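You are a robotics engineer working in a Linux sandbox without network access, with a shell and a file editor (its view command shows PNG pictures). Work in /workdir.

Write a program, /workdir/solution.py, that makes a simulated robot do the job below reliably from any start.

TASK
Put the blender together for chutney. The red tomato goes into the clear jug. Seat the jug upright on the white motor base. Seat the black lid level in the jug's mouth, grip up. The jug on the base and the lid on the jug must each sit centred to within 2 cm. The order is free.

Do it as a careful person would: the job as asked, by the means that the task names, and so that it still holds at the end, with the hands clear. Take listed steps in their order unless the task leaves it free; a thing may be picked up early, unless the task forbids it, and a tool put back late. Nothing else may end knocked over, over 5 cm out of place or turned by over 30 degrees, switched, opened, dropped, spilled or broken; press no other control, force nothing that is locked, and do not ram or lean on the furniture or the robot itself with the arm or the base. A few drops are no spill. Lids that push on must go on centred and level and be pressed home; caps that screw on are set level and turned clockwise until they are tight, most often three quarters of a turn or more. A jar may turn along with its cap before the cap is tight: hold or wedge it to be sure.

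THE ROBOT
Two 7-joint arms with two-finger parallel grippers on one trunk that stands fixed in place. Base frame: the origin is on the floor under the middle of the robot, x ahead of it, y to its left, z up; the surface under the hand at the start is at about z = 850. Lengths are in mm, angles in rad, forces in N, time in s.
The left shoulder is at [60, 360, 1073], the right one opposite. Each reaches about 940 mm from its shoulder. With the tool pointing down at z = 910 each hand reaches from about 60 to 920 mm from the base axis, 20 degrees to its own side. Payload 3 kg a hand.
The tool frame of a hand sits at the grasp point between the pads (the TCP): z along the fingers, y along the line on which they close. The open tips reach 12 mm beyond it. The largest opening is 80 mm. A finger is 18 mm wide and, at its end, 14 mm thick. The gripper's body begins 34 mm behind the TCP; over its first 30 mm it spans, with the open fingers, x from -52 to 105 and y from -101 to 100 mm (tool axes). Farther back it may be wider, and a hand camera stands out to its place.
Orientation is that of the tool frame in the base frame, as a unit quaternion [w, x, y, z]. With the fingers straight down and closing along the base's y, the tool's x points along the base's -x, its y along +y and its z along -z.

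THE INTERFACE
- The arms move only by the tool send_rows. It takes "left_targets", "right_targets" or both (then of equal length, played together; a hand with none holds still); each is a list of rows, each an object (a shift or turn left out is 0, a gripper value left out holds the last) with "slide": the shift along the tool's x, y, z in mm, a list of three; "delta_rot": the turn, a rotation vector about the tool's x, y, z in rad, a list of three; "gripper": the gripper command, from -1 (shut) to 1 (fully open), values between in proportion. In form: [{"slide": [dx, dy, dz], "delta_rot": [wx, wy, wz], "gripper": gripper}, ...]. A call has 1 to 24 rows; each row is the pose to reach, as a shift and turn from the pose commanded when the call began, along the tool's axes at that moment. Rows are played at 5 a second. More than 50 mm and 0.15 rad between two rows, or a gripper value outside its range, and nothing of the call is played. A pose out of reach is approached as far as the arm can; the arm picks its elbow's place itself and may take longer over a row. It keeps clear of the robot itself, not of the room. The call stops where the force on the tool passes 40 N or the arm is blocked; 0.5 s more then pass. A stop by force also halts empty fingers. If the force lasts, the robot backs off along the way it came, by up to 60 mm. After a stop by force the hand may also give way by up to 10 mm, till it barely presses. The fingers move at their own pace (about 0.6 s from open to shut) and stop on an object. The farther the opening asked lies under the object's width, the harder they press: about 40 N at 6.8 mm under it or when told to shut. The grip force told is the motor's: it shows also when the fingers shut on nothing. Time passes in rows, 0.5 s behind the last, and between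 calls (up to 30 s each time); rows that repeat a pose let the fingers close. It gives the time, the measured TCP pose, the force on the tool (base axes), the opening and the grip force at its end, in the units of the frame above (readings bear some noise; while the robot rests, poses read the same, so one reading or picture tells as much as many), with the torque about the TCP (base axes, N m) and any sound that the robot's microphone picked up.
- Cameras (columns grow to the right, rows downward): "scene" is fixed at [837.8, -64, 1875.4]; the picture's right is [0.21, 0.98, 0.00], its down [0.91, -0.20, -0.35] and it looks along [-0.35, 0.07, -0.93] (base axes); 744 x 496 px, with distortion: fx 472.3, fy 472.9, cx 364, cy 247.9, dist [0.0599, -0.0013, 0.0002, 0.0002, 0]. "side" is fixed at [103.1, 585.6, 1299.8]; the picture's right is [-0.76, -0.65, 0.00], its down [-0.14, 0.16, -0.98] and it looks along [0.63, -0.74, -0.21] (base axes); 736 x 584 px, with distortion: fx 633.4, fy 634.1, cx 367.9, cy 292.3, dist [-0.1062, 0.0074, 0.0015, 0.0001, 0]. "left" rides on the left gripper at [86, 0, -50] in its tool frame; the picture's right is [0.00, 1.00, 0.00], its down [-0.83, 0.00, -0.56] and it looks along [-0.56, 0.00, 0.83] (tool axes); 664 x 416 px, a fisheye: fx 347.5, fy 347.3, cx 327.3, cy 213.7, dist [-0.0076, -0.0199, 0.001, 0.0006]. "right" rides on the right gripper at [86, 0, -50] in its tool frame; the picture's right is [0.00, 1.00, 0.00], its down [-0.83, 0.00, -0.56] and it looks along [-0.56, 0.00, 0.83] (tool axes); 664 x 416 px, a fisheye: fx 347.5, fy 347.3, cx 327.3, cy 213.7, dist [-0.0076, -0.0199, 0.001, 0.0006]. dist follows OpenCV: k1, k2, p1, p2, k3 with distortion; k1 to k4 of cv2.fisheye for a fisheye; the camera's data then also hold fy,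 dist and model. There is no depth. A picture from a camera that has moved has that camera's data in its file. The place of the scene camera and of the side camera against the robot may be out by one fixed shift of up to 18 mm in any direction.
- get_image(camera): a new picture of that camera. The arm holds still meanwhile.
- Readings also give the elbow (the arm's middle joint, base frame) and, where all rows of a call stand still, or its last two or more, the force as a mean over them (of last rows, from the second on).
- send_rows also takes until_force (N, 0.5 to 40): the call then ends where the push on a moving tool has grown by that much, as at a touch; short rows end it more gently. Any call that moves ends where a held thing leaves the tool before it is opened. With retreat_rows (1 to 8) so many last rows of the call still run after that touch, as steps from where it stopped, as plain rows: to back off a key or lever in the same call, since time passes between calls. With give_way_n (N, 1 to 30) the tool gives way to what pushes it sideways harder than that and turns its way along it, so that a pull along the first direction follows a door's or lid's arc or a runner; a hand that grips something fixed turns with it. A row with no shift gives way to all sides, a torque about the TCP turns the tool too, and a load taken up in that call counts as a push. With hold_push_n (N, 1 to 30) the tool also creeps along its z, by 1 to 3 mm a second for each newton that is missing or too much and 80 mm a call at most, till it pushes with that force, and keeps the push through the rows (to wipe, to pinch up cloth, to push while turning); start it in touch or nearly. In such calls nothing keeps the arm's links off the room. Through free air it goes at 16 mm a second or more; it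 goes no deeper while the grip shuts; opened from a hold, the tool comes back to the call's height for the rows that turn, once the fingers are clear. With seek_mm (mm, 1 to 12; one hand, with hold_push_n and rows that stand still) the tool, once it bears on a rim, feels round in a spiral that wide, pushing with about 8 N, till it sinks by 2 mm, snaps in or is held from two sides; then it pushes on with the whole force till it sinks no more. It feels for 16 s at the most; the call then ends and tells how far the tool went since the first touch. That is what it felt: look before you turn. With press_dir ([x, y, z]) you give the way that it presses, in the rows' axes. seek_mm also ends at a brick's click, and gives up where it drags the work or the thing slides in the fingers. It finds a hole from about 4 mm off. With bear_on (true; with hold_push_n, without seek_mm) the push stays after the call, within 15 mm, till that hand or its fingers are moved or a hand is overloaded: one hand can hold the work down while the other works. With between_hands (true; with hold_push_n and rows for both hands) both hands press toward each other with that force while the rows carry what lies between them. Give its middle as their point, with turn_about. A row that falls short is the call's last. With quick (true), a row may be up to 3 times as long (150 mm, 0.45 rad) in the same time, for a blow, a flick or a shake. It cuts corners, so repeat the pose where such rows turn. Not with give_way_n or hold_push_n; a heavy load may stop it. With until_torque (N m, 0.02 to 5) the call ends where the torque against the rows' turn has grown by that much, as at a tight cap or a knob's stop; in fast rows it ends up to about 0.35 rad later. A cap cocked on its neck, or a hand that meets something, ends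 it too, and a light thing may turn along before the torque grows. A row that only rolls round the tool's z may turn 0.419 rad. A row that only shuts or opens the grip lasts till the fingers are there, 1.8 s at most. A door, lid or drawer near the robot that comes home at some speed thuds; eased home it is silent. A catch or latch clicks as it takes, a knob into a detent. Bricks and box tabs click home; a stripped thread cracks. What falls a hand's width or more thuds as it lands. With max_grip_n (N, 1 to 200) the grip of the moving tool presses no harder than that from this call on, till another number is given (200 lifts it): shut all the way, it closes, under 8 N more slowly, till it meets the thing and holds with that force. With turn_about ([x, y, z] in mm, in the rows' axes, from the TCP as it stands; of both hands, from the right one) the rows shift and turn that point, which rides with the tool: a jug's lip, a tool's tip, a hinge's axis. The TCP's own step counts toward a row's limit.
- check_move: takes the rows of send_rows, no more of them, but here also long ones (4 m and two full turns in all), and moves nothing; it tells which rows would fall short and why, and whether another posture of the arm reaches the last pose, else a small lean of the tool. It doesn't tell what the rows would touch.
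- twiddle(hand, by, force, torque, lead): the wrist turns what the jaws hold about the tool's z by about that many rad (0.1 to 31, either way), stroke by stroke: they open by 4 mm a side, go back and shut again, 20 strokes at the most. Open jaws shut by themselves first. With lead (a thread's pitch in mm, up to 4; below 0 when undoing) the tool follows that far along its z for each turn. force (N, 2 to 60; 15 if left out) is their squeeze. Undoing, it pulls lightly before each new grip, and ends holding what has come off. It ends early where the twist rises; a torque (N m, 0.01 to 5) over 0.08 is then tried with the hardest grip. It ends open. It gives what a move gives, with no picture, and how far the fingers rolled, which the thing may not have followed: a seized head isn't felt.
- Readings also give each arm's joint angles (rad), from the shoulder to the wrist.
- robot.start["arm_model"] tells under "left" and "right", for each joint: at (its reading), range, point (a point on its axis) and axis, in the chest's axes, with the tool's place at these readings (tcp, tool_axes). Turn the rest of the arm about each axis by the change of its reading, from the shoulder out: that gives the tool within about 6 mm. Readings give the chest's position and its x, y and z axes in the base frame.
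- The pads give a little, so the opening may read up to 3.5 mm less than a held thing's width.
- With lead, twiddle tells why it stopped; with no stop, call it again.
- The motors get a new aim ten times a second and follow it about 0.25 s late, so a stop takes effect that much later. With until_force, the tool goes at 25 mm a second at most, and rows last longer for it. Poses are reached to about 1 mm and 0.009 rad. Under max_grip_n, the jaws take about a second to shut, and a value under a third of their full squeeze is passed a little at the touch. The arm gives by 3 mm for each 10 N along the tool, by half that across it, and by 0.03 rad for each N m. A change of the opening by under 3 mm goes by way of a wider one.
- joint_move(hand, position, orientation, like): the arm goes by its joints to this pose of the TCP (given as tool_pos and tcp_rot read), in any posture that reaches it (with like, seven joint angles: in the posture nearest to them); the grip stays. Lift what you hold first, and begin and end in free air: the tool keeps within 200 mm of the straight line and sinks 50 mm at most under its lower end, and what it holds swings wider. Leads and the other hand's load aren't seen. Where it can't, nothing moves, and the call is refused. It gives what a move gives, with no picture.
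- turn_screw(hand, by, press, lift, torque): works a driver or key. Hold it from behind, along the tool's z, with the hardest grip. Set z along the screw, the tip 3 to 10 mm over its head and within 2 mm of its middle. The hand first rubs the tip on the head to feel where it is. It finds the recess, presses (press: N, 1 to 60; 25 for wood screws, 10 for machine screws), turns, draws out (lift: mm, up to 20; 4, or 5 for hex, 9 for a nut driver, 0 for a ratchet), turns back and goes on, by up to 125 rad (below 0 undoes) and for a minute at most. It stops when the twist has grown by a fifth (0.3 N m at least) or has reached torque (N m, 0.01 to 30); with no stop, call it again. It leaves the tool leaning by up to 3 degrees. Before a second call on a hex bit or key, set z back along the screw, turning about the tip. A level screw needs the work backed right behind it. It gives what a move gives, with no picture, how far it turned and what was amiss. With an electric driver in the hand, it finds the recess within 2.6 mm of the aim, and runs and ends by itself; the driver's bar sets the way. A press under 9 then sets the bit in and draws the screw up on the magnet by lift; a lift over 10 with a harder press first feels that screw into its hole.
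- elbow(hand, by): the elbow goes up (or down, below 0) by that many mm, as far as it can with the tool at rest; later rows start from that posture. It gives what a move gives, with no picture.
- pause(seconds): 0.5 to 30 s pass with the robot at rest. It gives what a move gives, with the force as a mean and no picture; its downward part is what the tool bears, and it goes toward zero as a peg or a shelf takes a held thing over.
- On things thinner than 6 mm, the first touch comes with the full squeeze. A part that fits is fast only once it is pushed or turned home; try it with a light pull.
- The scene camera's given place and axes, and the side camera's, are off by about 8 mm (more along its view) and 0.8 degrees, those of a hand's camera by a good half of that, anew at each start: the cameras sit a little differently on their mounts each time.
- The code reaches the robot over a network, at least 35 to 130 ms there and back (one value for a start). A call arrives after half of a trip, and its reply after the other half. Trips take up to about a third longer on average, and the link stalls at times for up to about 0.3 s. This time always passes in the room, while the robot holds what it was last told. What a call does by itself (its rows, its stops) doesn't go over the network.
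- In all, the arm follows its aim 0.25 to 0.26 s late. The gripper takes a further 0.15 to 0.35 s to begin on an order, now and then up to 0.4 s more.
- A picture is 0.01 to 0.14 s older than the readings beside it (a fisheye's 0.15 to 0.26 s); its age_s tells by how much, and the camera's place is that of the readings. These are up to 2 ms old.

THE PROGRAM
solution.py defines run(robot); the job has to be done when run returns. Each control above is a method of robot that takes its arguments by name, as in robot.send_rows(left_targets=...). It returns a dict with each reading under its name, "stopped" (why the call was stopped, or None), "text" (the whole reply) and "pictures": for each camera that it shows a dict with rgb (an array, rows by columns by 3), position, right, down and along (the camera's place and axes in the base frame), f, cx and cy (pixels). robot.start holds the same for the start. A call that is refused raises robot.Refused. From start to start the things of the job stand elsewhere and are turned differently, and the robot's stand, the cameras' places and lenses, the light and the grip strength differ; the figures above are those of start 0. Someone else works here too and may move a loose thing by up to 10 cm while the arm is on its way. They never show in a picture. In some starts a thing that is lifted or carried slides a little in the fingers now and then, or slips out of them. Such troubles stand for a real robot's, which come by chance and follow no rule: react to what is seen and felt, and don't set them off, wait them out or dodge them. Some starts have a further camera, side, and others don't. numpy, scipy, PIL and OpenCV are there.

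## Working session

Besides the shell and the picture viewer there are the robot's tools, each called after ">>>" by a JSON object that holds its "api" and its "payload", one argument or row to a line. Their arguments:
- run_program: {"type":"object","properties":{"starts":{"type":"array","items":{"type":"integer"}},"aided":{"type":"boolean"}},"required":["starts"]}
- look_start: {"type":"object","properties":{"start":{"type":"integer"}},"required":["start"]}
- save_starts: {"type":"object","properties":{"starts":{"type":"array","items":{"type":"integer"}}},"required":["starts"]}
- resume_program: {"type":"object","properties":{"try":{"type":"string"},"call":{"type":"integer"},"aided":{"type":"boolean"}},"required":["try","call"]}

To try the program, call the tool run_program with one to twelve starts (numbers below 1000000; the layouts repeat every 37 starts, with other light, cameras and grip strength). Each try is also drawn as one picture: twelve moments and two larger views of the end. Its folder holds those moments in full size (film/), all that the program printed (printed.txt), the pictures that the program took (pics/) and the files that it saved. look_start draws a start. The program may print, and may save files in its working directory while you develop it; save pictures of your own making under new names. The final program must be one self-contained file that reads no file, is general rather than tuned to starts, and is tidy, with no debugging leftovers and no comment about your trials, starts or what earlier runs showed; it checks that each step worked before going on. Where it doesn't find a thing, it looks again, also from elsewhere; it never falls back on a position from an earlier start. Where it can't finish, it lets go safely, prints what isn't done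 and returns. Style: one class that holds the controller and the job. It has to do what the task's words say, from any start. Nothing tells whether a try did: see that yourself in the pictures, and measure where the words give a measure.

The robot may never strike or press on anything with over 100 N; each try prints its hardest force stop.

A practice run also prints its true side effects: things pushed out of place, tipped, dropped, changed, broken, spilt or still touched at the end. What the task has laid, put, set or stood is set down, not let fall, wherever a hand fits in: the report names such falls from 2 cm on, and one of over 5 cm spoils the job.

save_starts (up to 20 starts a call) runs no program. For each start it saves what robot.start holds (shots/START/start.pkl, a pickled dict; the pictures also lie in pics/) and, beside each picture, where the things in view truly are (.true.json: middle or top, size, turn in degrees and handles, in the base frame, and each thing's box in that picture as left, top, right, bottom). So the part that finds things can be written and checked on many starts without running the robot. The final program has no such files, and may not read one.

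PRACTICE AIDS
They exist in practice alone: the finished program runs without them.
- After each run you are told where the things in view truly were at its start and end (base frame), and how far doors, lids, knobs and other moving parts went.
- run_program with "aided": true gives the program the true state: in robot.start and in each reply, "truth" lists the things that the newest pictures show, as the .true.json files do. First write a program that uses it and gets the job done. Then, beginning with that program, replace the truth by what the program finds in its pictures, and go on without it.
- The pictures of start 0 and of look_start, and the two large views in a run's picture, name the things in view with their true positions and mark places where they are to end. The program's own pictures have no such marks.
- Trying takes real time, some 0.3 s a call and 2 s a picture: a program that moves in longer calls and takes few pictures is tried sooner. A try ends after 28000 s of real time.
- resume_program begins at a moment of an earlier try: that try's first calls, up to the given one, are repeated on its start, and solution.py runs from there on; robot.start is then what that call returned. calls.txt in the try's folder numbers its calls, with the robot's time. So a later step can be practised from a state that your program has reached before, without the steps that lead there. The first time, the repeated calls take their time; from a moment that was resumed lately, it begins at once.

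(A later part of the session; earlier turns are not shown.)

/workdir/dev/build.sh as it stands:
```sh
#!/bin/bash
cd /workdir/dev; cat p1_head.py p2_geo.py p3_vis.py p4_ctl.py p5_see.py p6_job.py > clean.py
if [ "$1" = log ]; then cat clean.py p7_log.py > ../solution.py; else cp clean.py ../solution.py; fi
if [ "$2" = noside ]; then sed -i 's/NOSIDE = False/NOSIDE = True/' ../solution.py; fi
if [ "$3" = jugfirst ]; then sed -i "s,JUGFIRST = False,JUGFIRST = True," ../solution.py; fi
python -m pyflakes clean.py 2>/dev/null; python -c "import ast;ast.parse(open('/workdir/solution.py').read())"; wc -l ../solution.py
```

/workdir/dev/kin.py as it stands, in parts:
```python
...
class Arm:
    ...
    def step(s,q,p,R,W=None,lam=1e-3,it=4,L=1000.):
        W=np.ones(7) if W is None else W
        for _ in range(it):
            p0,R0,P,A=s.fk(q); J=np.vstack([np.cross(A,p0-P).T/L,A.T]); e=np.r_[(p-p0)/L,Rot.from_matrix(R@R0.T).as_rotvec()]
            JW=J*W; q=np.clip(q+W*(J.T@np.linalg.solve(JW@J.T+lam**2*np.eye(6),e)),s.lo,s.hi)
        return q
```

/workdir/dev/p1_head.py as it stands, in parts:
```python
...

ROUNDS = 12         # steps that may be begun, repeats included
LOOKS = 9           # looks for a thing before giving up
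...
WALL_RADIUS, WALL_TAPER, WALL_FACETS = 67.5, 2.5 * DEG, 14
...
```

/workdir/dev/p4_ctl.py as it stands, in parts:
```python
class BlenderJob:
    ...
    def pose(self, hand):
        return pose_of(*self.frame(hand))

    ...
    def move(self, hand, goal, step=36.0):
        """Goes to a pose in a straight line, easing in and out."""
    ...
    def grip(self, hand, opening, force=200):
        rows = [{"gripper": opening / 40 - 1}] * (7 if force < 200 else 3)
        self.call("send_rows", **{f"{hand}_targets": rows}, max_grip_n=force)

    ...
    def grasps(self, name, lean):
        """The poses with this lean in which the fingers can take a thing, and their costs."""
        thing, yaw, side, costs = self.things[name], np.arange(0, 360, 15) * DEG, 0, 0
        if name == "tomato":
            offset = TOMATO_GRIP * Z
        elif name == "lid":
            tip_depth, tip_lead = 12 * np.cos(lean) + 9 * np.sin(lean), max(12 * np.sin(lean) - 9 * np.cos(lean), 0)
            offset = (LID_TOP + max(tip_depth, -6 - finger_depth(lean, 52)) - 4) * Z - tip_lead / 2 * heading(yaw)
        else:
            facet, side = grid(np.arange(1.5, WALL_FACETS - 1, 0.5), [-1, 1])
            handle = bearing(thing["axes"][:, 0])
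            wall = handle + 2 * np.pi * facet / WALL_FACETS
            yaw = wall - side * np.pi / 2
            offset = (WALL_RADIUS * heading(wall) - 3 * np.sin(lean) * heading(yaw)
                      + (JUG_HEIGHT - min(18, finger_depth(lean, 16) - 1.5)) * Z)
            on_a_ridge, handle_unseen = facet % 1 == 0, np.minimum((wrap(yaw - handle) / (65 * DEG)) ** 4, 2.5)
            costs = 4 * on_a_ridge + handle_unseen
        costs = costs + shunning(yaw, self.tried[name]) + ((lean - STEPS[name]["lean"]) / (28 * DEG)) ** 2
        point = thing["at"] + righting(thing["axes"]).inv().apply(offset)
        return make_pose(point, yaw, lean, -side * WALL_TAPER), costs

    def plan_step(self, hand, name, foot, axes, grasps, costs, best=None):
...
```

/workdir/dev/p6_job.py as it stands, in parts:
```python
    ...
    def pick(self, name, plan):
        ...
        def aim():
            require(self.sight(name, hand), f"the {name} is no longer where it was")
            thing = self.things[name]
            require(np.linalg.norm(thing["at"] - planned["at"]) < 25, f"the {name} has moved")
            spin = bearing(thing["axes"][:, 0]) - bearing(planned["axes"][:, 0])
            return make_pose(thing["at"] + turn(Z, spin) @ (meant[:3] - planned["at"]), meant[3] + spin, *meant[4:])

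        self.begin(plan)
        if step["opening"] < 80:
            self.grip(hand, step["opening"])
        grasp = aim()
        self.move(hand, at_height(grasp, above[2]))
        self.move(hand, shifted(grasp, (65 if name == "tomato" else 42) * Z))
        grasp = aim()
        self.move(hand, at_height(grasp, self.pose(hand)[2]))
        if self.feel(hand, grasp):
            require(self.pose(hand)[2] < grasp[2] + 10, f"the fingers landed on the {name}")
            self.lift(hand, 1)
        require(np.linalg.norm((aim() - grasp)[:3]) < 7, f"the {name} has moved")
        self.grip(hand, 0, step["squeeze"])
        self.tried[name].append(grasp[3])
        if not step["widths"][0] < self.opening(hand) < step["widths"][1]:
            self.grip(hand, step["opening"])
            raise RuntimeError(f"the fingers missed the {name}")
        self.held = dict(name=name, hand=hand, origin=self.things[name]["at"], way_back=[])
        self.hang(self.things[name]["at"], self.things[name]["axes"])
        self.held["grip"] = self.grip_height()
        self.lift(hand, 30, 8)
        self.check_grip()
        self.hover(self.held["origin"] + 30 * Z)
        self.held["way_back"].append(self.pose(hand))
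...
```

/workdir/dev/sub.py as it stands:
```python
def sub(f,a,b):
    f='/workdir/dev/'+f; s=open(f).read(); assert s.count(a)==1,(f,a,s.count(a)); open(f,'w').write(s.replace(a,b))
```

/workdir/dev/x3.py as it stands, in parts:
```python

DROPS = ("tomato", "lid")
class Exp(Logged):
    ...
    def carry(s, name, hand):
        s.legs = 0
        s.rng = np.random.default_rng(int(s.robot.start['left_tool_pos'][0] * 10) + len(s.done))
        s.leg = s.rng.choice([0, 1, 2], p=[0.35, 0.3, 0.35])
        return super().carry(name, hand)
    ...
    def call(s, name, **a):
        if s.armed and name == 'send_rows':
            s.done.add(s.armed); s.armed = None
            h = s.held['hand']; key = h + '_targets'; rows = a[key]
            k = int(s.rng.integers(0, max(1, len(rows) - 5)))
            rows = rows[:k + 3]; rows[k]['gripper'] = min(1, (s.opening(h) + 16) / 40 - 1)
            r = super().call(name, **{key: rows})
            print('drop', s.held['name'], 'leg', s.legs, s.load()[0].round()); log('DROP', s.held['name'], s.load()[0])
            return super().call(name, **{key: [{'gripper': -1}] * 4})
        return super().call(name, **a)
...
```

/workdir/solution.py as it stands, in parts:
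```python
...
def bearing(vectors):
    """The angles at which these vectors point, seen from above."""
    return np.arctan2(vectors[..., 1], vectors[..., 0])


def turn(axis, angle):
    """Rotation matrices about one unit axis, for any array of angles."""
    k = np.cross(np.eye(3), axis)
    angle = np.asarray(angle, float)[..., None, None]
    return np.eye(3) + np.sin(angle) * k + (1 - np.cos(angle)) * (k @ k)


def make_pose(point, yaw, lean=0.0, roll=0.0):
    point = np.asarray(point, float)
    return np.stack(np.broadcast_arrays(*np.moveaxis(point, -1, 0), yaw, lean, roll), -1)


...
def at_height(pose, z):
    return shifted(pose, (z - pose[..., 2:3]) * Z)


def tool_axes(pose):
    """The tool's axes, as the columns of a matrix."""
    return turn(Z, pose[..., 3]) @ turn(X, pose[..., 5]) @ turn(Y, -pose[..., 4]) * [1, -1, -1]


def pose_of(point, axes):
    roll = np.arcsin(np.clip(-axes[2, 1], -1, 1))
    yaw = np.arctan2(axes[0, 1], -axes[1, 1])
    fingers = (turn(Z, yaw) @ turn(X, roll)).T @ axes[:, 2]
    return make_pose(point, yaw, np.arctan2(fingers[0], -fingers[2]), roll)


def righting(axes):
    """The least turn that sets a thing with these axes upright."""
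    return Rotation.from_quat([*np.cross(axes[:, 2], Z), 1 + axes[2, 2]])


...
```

```bash
cd /workdir/runs; grep -A38 "^DROP lid" 036_start7/log.txt | cut -c1-175; echo; grep -A14 "^DROP lid" 036_start15/log.txt | cut -c1-150; echo;  grep -A60 "^DROP lid" 036_start36/log.txt | grep "track lid\|PLAN\|send_F\|SETB\|watch" | cut -c1-175
```

```text
DROP lid [ 815.2 -247.9 1232.5]
    #89 send_ r t168 [ 814.3 -246.2 1272.9] [-0.  25.  -0.2] F[0.1, -0.6, 0.0] op0.0  
SETBACK the lid slipped out of the fingers
    #90 send_ r t170 [ 814.3 -246.2 1272.9] [-0.  25.  -0.2] F[-0.5, -0.4, -0.4] op36.1  
    #91 send_ r t172 [ 814.3 -246.2 1272.9] [ 0.1 25.  -0.1] F[0.2, 0.1, -1.2] op36.1  
    #92 send_ r t174 [ 777.1 -251.9 1312.4] [-0.  25.  -0.2] F[0.5, -0.7, -0.1] op36.1  
    #93 send_ r t176 [ 777.2 -251.8 1312.4] [-0.  25.  -0.2] F[-1.2, 0.0, 0.4] op79.7  
    #94 joint r t179 [ 645.3 -149.6 1339.4] [-30.3  80.   -0. ] F[-0.1, 0.9, 0.1] op79.7  
    #95 pic 29 right
  track lid right True m0.93 [ 806.4 -252.8 1198.2] tilt[10.1  2.5] ERR [-0.6 -5.8 -2.8] truetilt 11
    REFUSED joint_move the robot refused: it found no way there; nothing moved {'hand': 'right', 'position': [717.1153350187935, -78.32023610936028, 1339.5058925969352], 'orie
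SETBACK the right hand did not get to [ 717.  -78. 1340.]
    #97 joint r t182 [ 460.  -341.6 1319.4] [179.9  -0.    0.1] F[0.0, 0.2, -0.1] op79.7  
    #98 joint l t185 [ 636.6 -154.9 1345.1] [-29.7  80.1   0.1] F[0.1, 0.6, 0.0] op80.2  
    #99 pic 30 left
  track lid left True m0.94 [ 805.9 -248.9 1198.5] tilt[9.8 2.7] ERR [-1.1 -1.9 -2.5] truetilt 11
    #100 joint l t188 [ 459.9  342.3 1319.9] [-179.9    0.     0.2] F[-0.3, 0.1, 0.7] op80.2  
    #101 joint r t192 [ 650.4 -252.9 1391.9] [-0.3 65.   0. ] F[0.7, 0.3, -0.1] op79.7  
    #102 pic 31 right
  track lid right True m0.96 [ 805.9 -250.  1199.3] tilt[9.9 2.3] ERR [-1.1 -3.  -1.7] truetilt 11
PLAN lid right cost 1.6 [330.  35.   0.] -> [330.  35.   0.] 0.3s
    #103 joint r t195 [ 792.2 -236.6 1317. ] [-30.   34.9   0.1] F[0.0, -0.9, 0.9] op79.7  
    #104 pic 32 right
  track lid right True m1.00 [ 802.4 -249.6 1199.9] tilt[10.   2.4] ERR [-4.6 -2.6 -1.1] truetilt 11
    #105 send_ r t197 [ 808.2 -248.5 1285.4] [-30.   34.9   0.1] F[0.2, -1.0, -0.4] op79.7  
    #106 send_ r t199 [ 809.4 -248.3 1277.5] [-30.   34.9   0.1] F[0.1, 0.6, 0.5] op79.7  
    #107 pic 33 right
  track lid right True m0.94 [ 802.4 -249.7 1199.8] tilt[11.7 -0.7] ERR [-4.6 -2.7 -1.2] truetilt 11
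    #108 send_ r t201 [ 808.4 -248.  1277.4] [-29.5  35.   -0.4] F[-0.5, 0.4, -0.4] op79.7  
    #109 send_F r t204 [ 808.1 -248.1 1247.3] [-29.5  35.4   0.1] F[-0.1, 0.6, 1.6] op79.5 stopped in row 13 (right hand): the force on the tool changed by as much as was aske
SETBACK the fingers landed on the lid
    #110 send_ r t206 [ 808.3 -248.9 1271.7] [-29.6  35.4   0.2] F[0.1, 0.3, -0.6] op79.8  
    #111 send_ r t208 [ 771.  -253.1 1320.2] [-29.6  35.4   0.2] F[0.7, 0.5, -0.6] op79.8  
    #112 joint r t212 [ 460.1 -342.1 1319.6] [180.   -0.1   0.2] F[0.4, 0.7, 0.1] op79.8  
    #113 joint l t215 [ 632.4 -151.9 1346.5] [-30.1  80.   -0. ] F[0.3, 0.2, -1.3] op80.2  
    #114 pic 34 left
  track lid left True m0.93 [ 805.1 -250.4 1198.8] tilt[9.7 2.3] ERR [-1.9 -3.4 -2.2] truetilt 11
    #115 joint l t218 [ 459.5  342.3 1320.2] [-179.9   -0.1    0. ] F[-0.1, -0.2, -0.3] op80.2  
    #116 joint r t222 [ 646.9 -249.5 1392.7] [ 0.  64.9 -0.2] F[-0.1, 0.5, 0.1] op79.8  

DROP lid [ 931.6 -195.4 1234.2]
    #139 send_ r t261 [ 927.9 -196.5 1279.3] [ 6.4 58.2 -0.3] F[-0.6, -0.2, -0.4] op0.0  
SETBACK the lid slipped out of the fingers
    #140 send_ r t262 [ 927.9 -196.5 1279.3] [ 6.4 58.2 -0.3] F[-0.3, 0.3, 0.6] op35.7  
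    #141 send_ r t264 [ 927.9 -196.6 1279.3] [ 6.4 58.2 -0.3] F[0.3, -0.8, 0.5] op35.7  
    #142 send_ r t266 [ 884.  -204.9 1313.7] [ 6.4 58.2 -0.3] F[0.0, -0.4, 0.3] op35.7  
    #143 send_ r t268 [ 884.  -204.9 1313.6] [ 6.4 58.2 -0.3] F[0.8, 0.3, -0.1] op79.9  
    #144 joint r t271 [ 761.6  -96.8 1341.3] [-29.9  79.8  -0. ] F[1.0, 0.1, 0.3] op79.9  
    #145 pic 45 right
  track lid right False m0.48 
    #146 joint r t273 [ 736.2 -195.2 1340.8] [ 0.2 79.9  0.1] F[0.5, 0.5, 0.3] op79.9  
    #147 pic 46 right
  track lid right False m0.49 
  find lid 2 views (array([1084.,  254.,  850.]), False) 1.0s 
    #148 joint r t277 [ 459.7 -341.9 1320.2] [179.9  -0.2   0.1] F[-0.4, 0.9, 0.2] op79.9  

SETBACK the lid slipped out of the fingers
  track lid right True m1.00 [ 404.5 -708.3 1200.2] tilt[ 10.6 -12. ] ERR [-6.5  0.7 -1.8] truetilt 17
  track lid right True m0.91 [ 408.3 -706.8 1201.3] tilt[  9.8 -12.3] ERR [-2.7  2.2 -0.7] truetilt 17
PLAN lid right cost 1.9 [240.  15.   0.] -> [240.  15.   0.] 3.0s
  track lid right True m0.93 [ 407.2 -704.7 1202.3] tilt[ 10.9 -12.5] ERR [-3.8  4.3  0.3] truetilt 17
  track lid right True m0.96 [ 406.9 -705.  1202.5] tilt[ 10.6 -13.3] ERR [-4.1  4.   0.5] truetilt 17
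    #111 send_F r t224 [ 412.3 -711.9 1252.2] [-120.2   15.2    0.3] F[0.6, 0.1, -0.2] op79.5 stopped in row 11 (right hand): the force on the tool changed by as much as was a
SETBACK the fingers landed on the lid
  track lid right True m0.98 [ 411.  -710.  1200.4] tilt[ 5.3 -6.7] ERR [-1.   2.  -0.6] truetilt 9
  track lid right True m1.00 [ 409.4 -711.2 1200.7] tilt[ 6.  -6.3] ERR [-2.6  0.8 -0.3] truetilt 9
PLAN lid right cost 0.7 [45. 15.  0.] -> [45. 15.  0.] 2.9s
  track lid right True m1.00 [ 410.2 -709.1 1199.8] tilt[ 6.3 -6.4] ERR [-1.8  2.9 -1.2] truetilt 9
  track lid right True m1.00 [ 409.7 -709.6 1200.2] tilt[ 6.5 -6.1] ERR [-2.3  2.4 -0.8] truetilt 9
    #124 send_F r t250 [ 413.  -712.4 1244.3] [44.7 15.   0.2] F[0.2, -1.2, 0.1] op79.5 stopped in row 13 (right hand): the force on the tool changed by as much as was asked; 
  track lid right True m0.88 [ 410.9 -713.4 1203.2] tilt[ 3.5 -1.3] ERR [-1.1  0.6 -0.8] truetilt 3
  watch m0.85 (stay 0.68) [ 409.4 -711.9 1230.3] tilt[ 3.8 -4.3] ERR [-2.6  2.1 -0.7] truetilt 6
  watch m0.87 (stay 0.87) [ 409.4 -712.2 1230.3] tilt[ 4.7 -3.6] ERR [-2.6  1.8 -0.7] truetilt 6
  watch m0.91 (stay 0.91) [ 410.2 -712.8 1233.8] tilt[0.9 0.5] ERR [-0.8  0.2 -0.2] truetilt 1
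  watch m0.94 (stay 0.93) [ 411.4 -714.1 1232.9] tilt[0.4 0.7] ERR [-0.6 -0.1 -0.1] truetilt 0
  watch m0.93 (stay 0.93) [ 411.6 -714.3 1232. ] tilt[0.6 0.9] ERR [-0.4 -0.3 -0. ] truetilt 0
```

```bash
cd /workdir/dev; python3 - <<'E'
from sub import sub
sub('p6_job.py','''            spin = bearing(thing["axes"][:, 0]) - bearing(planned["axes"][:, 0])
            return make_pose(thing["at"] + turn(Z, spin) @ (meant[:3] - planned["at"]), meant[3] + spin, *meant[4:])
''','''            spin = bearing(thing["axes"][:, 0]) - bearing(planned["axes"][:, 0])
            lie = righting(thing["axes"]).inv().as_matrix() @ turn(Z, spin)
            return pose_of(thing["at"] + lie @ (meant[:3] - planned["at"]), lie @ tool_axes(meant))
''')
sub('p6_job.py','''        self.move(hand, at_height(grasp, self.pose(hand)[2]))
        if self.feel''','''        self.tried[name].append(grasp[3])
        self.move(hand, at_height(grasp, self.pose(hand)[2]))
        if self.feel''')
sub('p6_job.py','''        self.grip(hand, 0, step["squeeze"])
        self.tried[name].append(grasp[3])
''','''        self.grip(hand, 0, step["squeeze"])
''')
sub('p4_ctl.py','''        point = thing["at"] + righting(thing["axes"]).inv().apply(offset)
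        return make_pose(point, yaw, lean, -side * WALL_TAPER), costs
''','''        return make_pose(thing["at"] + offset, yaw, lean, -side * WALL_TAPER), costs
''')
sub('p1_head.py','ROUNDS = 12 ','ROUNDS = 18 ')
E
cd ../runs; grep -h "REFUSED" 02[4-9]*/log.txt 03*/log.txt | sed -E "s/.*refused: (.{0,40}).*'hand': '(\w+)', 'position': \[([-0-9]+)[^,]*, ([-0-9]+)[^,]*, ([-0-9]+).*/\1 \2 \3 \4 \5/" | sort | uniq -c; grep -h "joint " 02[4-9]*/log.txt 03*/log.txt | wc -l
cd ../dev; ./build.sh log; sed -e 's/DROPS = ("tomato", "lid")/DROPS = ("lid",)/' -e 's/p=\[0.35, 0.3, 0.35\]/p=[0, 0, 1]/' -e 's/k = int(s.rng.integers(0, max(1, len(rows) - 5)))/k = len(rows) - int(s.rng.integers(5, 9))/' x3.py >> ../solution.py
```

```text
      1 it found no way there; nothing moved { left 633 -151 1347
      1 it found no way there; nothing moved { right 702 -88 1339
      1 it found no way there; nothing moved { right 717 -78 1339
      1 it found no way there; nothing moved { right 785 -174 1374
      1 it found no way there; nothing moved { right 792 -196 1374
      1 it found no way there; nothing moved { right 801 -295 1373
      1 it found no way there; nothing moved { right 802 -235 1373
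1414
1249 ../solution.py
```

>>> {"api": "run_program", "payload": {
  "starts": [7,36,30,33,26],
  "aided": true
}}

```text
start 7: the program ran to its end; ended at 349 s after 194 calls; force stops 0; side effects: none; picture: runs/037_start7/film.png
truly, at the start (base frame, mm): tomato middle [550.0, 128.0, 876.0]; blender jug top [586.0, -25.0, 872.0], turned 0.0 degrees; blender jug middle [611.0, -25.0, 953.0], turned 0.0 degrees; blender's base top [817.0, -246.0, 1000.0], turned -30.0 degrees; blender lid middle [573.0, -270.0, 869.0], turned -155.0 degrees; blender jug's rim top [586.0, -25.0, 1055.0], turned 90.0 degrees; kettle lid middle [901.0, 135.0, 1065.0], turned to -0.0 degrees (shut 0.0, open 82.0); kettle switch middle [803.0, 83.0, 888.0], turned to 0.0 degrees (shut 0.0, open 14.0)
truly, at the end (base frame, mm): tomato middle [819.0, -248.0, 1048.0]; blender jug top [817.0, -246.0, 1022.0], turned 22.0 degrees; blender jug middle [840.0, -237.0, 1103.0], turned 22.0 degrees; blender's base top [817.0, -246.0, 1000.0], turned -30.0 degrees; blender lid middle [813.0, -247.0, 1212.0], turned -158.0 degrees; blender jug's rim top [817.0, -246.0, 1205.0], turned 112.0 degrees
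truly, parts that move: kettle lid turns from 0 (shut) to 82 (open) degrees: -0 at the start, -0 to -0 on the way, -0 at the end; kettle switch turns from 0 (shut) to 14 (open) degrees: 0 at the start, 0 to 0 on the way, 0 at the end; kitchen scale tare button slides from 0 (shut) to 2 (open) mm: -0 at the start, -0 to -0 on the way, -0 at the end; blender speed dial turns from 0 (shut) to 120 (open) degrees: 0 at the start, 0 to 0 on the way, 0 at the end; timer dial turns from 0 (shut) to 355 (open) degrees: 0 at the start, 0 to 0 on the way, 0 at the end; blender drive turns from 0 (shut) to 180 (open) degrees: -0 at the start, -0 to -0 on the way, -0 at the end
drop lid leg 3 [ 816. -249. 1231.]
Setback: the lid slipped out of the fingers.
Setback: the right hand did not get to [ 718.  -80. 1339.].
Setback: the right hand did not get to [ 809. -251. 1271.].
Setback: the right hand did not get to [ 806. -251. 1272.].
Setback: the right hand did not get to [ 808. -248. 1287.].
The blender is put together.

start 36: the program ran to its end; ended at 272 s after 148 calls; force stops 0; side effects: none; picture: runs/037_start36/film.png
truly, at the start (base frame, mm): tomato middle [679.0, -292.0, 876.0]; blender jug top [540.0, -408.0, 872.0], turned -45.0 degrees; blender jug middle [557.0, -425.0, 953.0], turned -45.0 degrees; blender's base top [420.0, -721.0, 1000.0], turned 67.0 degrees; blender lid middle [288.0, -527.0, 869.0], turned -15.0 degrees; blender jug's rim top [540.0, -408.0, 1055.0], turned 45.0 degrees; blender drive middle [420.0, -721.0, 996.0], turned to -0.1 degrees (shut 0.0, open 180.0); kettle lid middle [767.0, -506.0, 1065.0], turned to -0.0 degrees (shut 0.0, open 82.0)
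truly, at the end (base frame, mm): tomato middle [420.0, -725.0, 1048.0]; blender jug top [420.0, -720.0, 1022.0], turned -25.0 degrees; blender jug middle [443.0, -731.0, 1103.0], turned -25.0 degrees; blender's base top [420.0, -721.0, 1000.0], turned 67.0 degrees; blender lid middle [419.0, -721.0, 1212.0], turned 4.0 degrees; blender jug's rim top [420.0, -720.0, 1205.0], turned 65.0 degrees; kettle lid middle [767.0, -506.0, 1065.0], turned to -0.0 degrees (shut 0.0, open 82.0)
truly, parts that move: blender drive turns from 0 (shut) to 180 (open) degrees: -0.1 at the start, -0.1 to -0.1 on the way, -0.1 at the end; kettle lid turns from 0 (shut) to 82 (open) degrees: -0 at the start, -0 to -0 on the way, -0 at the end; blender speed dial turns from 0 (shut) to 120 (open) degrees: 0 at the start, 0 to 0 on the way, 0 at the end; kitchen scale tare button slides from 0 (shut) to 2 (open) mm: -0 at the start, -0 to -0 on the way, -0 at the end; kettle switch turns from 0 (shut) to 14 (open) degrees: 0 at the start, 0 to 0 on the way, 0 at the end; timer dial turns from 0 (shut) to 355 (open) degrees: 0 at the start, 0 to 0 on the way, 0 at the end
drop lid leg 3 [ 418. -721. 1231.]
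Setback: the lid slipped out of the fingers.
The blender is put together.

start 30: the program ran to its end; ended at 248 s after 142 calls; force stops 0; side effects: none; picture: runs/037_start30/film.png
truly, at the start (base frame, mm): tomato middle [727.0, 167.0, 876.0]; blender jug top [657.0, 6.0, 872.0], turned 0.0 degrees; blender jug middle [682.0, 6.0, 953.0], turned 0.0 degrees; blender's base top [799.0, -257.0, 1000.0], turned 74.0 degrees; blender lid middle [595.0, -204.0, 869.0], turned -170.0 degrees; blender jug's rim top [657.0, 6.0, 1055.0], turned 90.0 degrees; blender drive middle [799.0, -257.0, 996.0], turned to -0.0 degrees (shut 0.0, open 180.0)
truly, at the end (base frame, mm): tomato middle [800.0, -265.0, 1048.0]; blender jug top [799.0, -257.0, 1022.0], turned 20.0 degrees; blender jug middle [822.0, -248.0, 1103.0], turned 20.0 degrees; blender's base top [799.0, -257.0, 1000.0], turned 74.0 degrees; blender lid middle [799.0, -257.0, 1212.0], turned -153.0 degrees; blender jug's rim top [799.0, -257.0, 1205.0], turned 110.0 degrees
truly, parts that move: blender drive turns from 0 (shut) to 180 (open) degrees: -0 at the start, -0 to -0 on the way, 0 at the end; kettle lid turns from 0 (shut) to 82 (open) degrees: -0 at the start, -0 to -0 on the way, -0 at the end; kettle switch turns from 0 (shut) to 14 (open) degrees: 0 at the start, 0 to 0 on the way, 0 at the end; kitchen scale tare button slides from 0 (shut) to 2 (open) mm: -0 at the start, -0 to -0 on the way, -0 at the end; timer dial turns from 0 (shut) to 355 (open) degrees: 0 at the start, 0 to 0 on the way, 0 at the end; blender speed dial turns from 0 (shut) to 120 (open) degrees: 0 at the start, 0 to 0 on the way, 0 at the end
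drop lid leg 3 [ 782. -256. 1231.]
Setback: the lid slipped out of the fingers.
Setback: the right hand did not get to [ 700.  -88. 1340.].
The blender is put together.

start 33: the program ran to its end; ended at 481 s after 242 calls; force stops 0; side effects: blender lid was dropped, not set down; picture: runs/037_start33/film.png
truly, at the start (base frame, mm): tomato middle [681.0, 265.0, 876.0]; blender jug top [645.0, 29.0, 872.0], turned 0.0 degrees; blender jug middle [670.0, 29.0, 953.0], turned 0.0 degrees; blender's base top [847.0, -267.0, 1000.0], turned -61.0 degrees; blender lid middle [578.0, -197.0, 869.0], turned 113.0 degrees; blender jug's rim top [645.0, 29.0, 1055.0], turned 90.0 degrees; kettle lid middle [901.0, 135.0, 1065.0], turned to -0.0 degrees (shut 0.0, open 82.0); kitchen scale tare button middle [594.0, 345.0, 869.0], slid to -0.0 (shut 0.0, open 2.0)
truly, at the end (base frame, mm): tomato middle [849.0, -266.0, 1048.0]; blender jug top [847.0, -266.0, 1022.0], turned 9.0 degrees; blender jug middle [871.0, -262.0, 1103.0], turned 9.0 degrees; blender's base top [847.0, -267.0, 1000.0], turned -61.0 degrees; blender lid middle [566.0, -245.0, 869.0], turned 64.0 degrees; blender jug's rim top [847.0, -266.0, 1205.0], turned 99.0 degrees
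truly, parts that move: kettle lid turns from 0 (shut) to 82 (open) degrees: -0 at the start, -0 to -0 on the way, -0 at the end; kitchen scale tare button slides from 0 (shut) to 2 (open) mm: -0 at the start, -0 to -0 on the way, -0 at the end; timer dial turns from 0 (shut) to 355 (open) degrees: 0 at the start, 0 to 0 on the way, 0 at the end; kettle switch turns from 0 (shut) to 14 (open) degrees: 0 at the start, 0 to 0 on the way, 0 at the end; blender speed dial turns from 0 (shut) to 120 (open) degrees: 0 at the start, 0 to 0 on the way, 0 at the end; blender drive turns from 0 (shut) to 180 (open) degrees: -0 at the start, -0 to -0 on the way, 0 at the end
Setback: the lid is no longer where it was.
drop lid leg 3 [ 811. -264. 1233.]
Setback: the lid slipped out of the fingers.
Setback: the right hand did not get to [ 801. -268. 1374.].
Setback: the fingers landed on the lid.
Setback: the fingers landed on the lid.
Setback: the fingers landed on the lid.
Setback: the lid is no longer where it was.
Setback: the lid is no longer where it was.
Setback: the fingers landed on the lid.
Setback: the fingers landed on the lid.
Setback: the fingers landed on the lid.
Setback: the fingers landed on the lid.
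Setback: the lid is no longer where it was.
Setback: the lid is no longer where it was.
Setback: the lid is no longer where it was.
Setback: the lid is no longer where it was.
Not done: the lid is not seen in its place with the jug.

start 26: the program ran to its end; ended at 505 s after 262 calls; force stops 0; side effects: blender lid was dropped, not set down; picture: runs/037_start26/film.png
truly, at the start (base frame, mm): tomato middle [748.0, 143.0, 876.0]; blender jug top [582.0, -20.0, 872.0], turned 0.0 degrees; blender jug middle [607.0, -20.0, 953.0], turned 0.0 degrees; blender's base top [865.0, -184.0, 1000.0], turned 92.0 degrees; blender lid middle [590.0, -201.0, 869.0], turned -69.0 degrees; blender jug's rim top [582.0, -20.0, 1055.0], turned 90.0 degrees
truly, at the end (base frame, mm): tomato middle [866.0, -179.0, 1048.0]; blender jug top [864.0, -184.0, 1022.0], turned 20.0 degrees; blender jug middle [888.0, -176.0, 1103.0], turned 20.0 degrees; blender's base top [865.0, -184.0, 1000.0], turned 92.0 degrees; blender lid middle [568.0, -98.0, 869.0], turned -131.0 degrees; blender jug's rim top [865.0, -184.0, 1205.0], turned 110.0 degrees
truly, parts that move: kettle lid turns from 0 (shut) to 82 (open) degrees: -0 at the start, -0 to -0 on the way, -0 at the end; kettle switch turns from 0 (shut) to 14 (open) degrees: 0 at the start, 0 to 0 on the way, 0 at the end; timer dial turns from 0 (shut) to 355 (open) degrees: 0 at the start, 0 to 0 on the way, 0 at the end; blender drive turns from 0 (shut) to 180 (open) degrees: 0 at the start, 0 to 0 on the way, 0 at the end; kitchen scale tare button slides from 0 (shut) to 2 (open) mm: -0 at the start, -0 to -0 on the way, -0 at the end; blender speed dial turns from 0 (shut) to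 120 (open) degrees: 0 at the start, 0 to 0 on the way, 0 at the end
drop lid leg 3 [ 826. -188. 1234.]
Setback: the lid slipped out of the fingers.
Setback: the fingers landed on the lid.
Setback: the fingers landed on the lid.
Setback: the fingers landed on the lid.
Setback: the fingers landed on the lid.
Setback: the fingers landed on the lid.
Setback: the fingers landed on the lid.
Setback: the fingers landed on the lid.
Setback: the fingers landed on the lid.
Setback: the fingers landed on the lid.
Setback: the fingers landed on the lid.
Setback: the fingers landed on the lid.
Setback: the fingers landed on the lid.
Setback: the lid is no longer where it was.
Setback: the fingers landed on the lid.
Setback: the lid is no longer where it was.
Not done: the lid is not seen in its place with the jug.
```

```bash
cd /workdir; ls; ls dev; ls runs | tail -20; wc -l dev/p*.py; cat dev/build.sh
```

```text
__pycache__
dev
pics
runs
shots
solution.py
start0
viz
build.sh
cam.py
clean.py
data.py
diag.py
dims.py
e1.py
e2.py
e3.py
e4.py
ed.py
gh.py
jg.py
jw.py
kettle_probe.py
kin.py
lg.py
lgp.py
lib.py
looks.py
mont.py
mounts.pkl
offplan.py
old
ov.py
p1_head.py
p2_geo.py
p3_vis.py
p4_ctl.py
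p5_see.py
p6_job.py
p7_log.py
pr.sh
proto.py
pv.py
r1.py
r2.py
rp.py
sheet.py
shots.py
sm.py
sub.py
t1.py
t10.py
t11.py
t12.py
t2.py
t20.py
t21.py
t22.py
t23.py
t24.py
t25.py
t26.py
t27.py
t28.py
t3.py
t30.py
t31.py
t32.py
t33.py
t4.py
t5.py
t6.py
t7.py
t8.py
t9.py
tr.py
x1.py
x2.py
x3.py
034_start10
034_start13
035_start0
035_start11
035_start2
035_start27
035_start3
035_start4
035_start6
035_start8
036_start10
036_start15
036_start22
036_start36
036_start7
037_start26
037_start30
037_start33
037_start36
037_start7
  100 dev/p1_head.py
  142 dev/p2_geo.py
  205 dev/p3_vis.py
  301 dev/p4_ctl.py
  181 dev/p5_see.py
  259 dev/p6_job.py
   61 dev/p7_log.py
  118 dev/proto.py
   11 dev/pv.py
 1378 total
#!/bin/bash
cd /workdir/dev; cat p1_head.py p2_geo.py p3_vis.py p4_ctl.py p5_see.py p6_job.py > clean.py
if [ "$1" = log ]; then cat clean.py p7_log.py > ../solution.py; else cp clean.py ../solution.py; fi
if [ "$2" = noside ]; then sed -i 's/NOSIDE = False/NOSIDE = True/' ../solution.py; fi
if [ "$3" = jugfirst ]; then sed -i "s,JUGFIRST = False,JUGFIRST = True," ../solution.py; fi
python -m pyflakes clean.py 2>/dev/null; python -c "import ast;ast.parse(open('/workdir/solution.py').read())"; wc -l ../solution.py
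```

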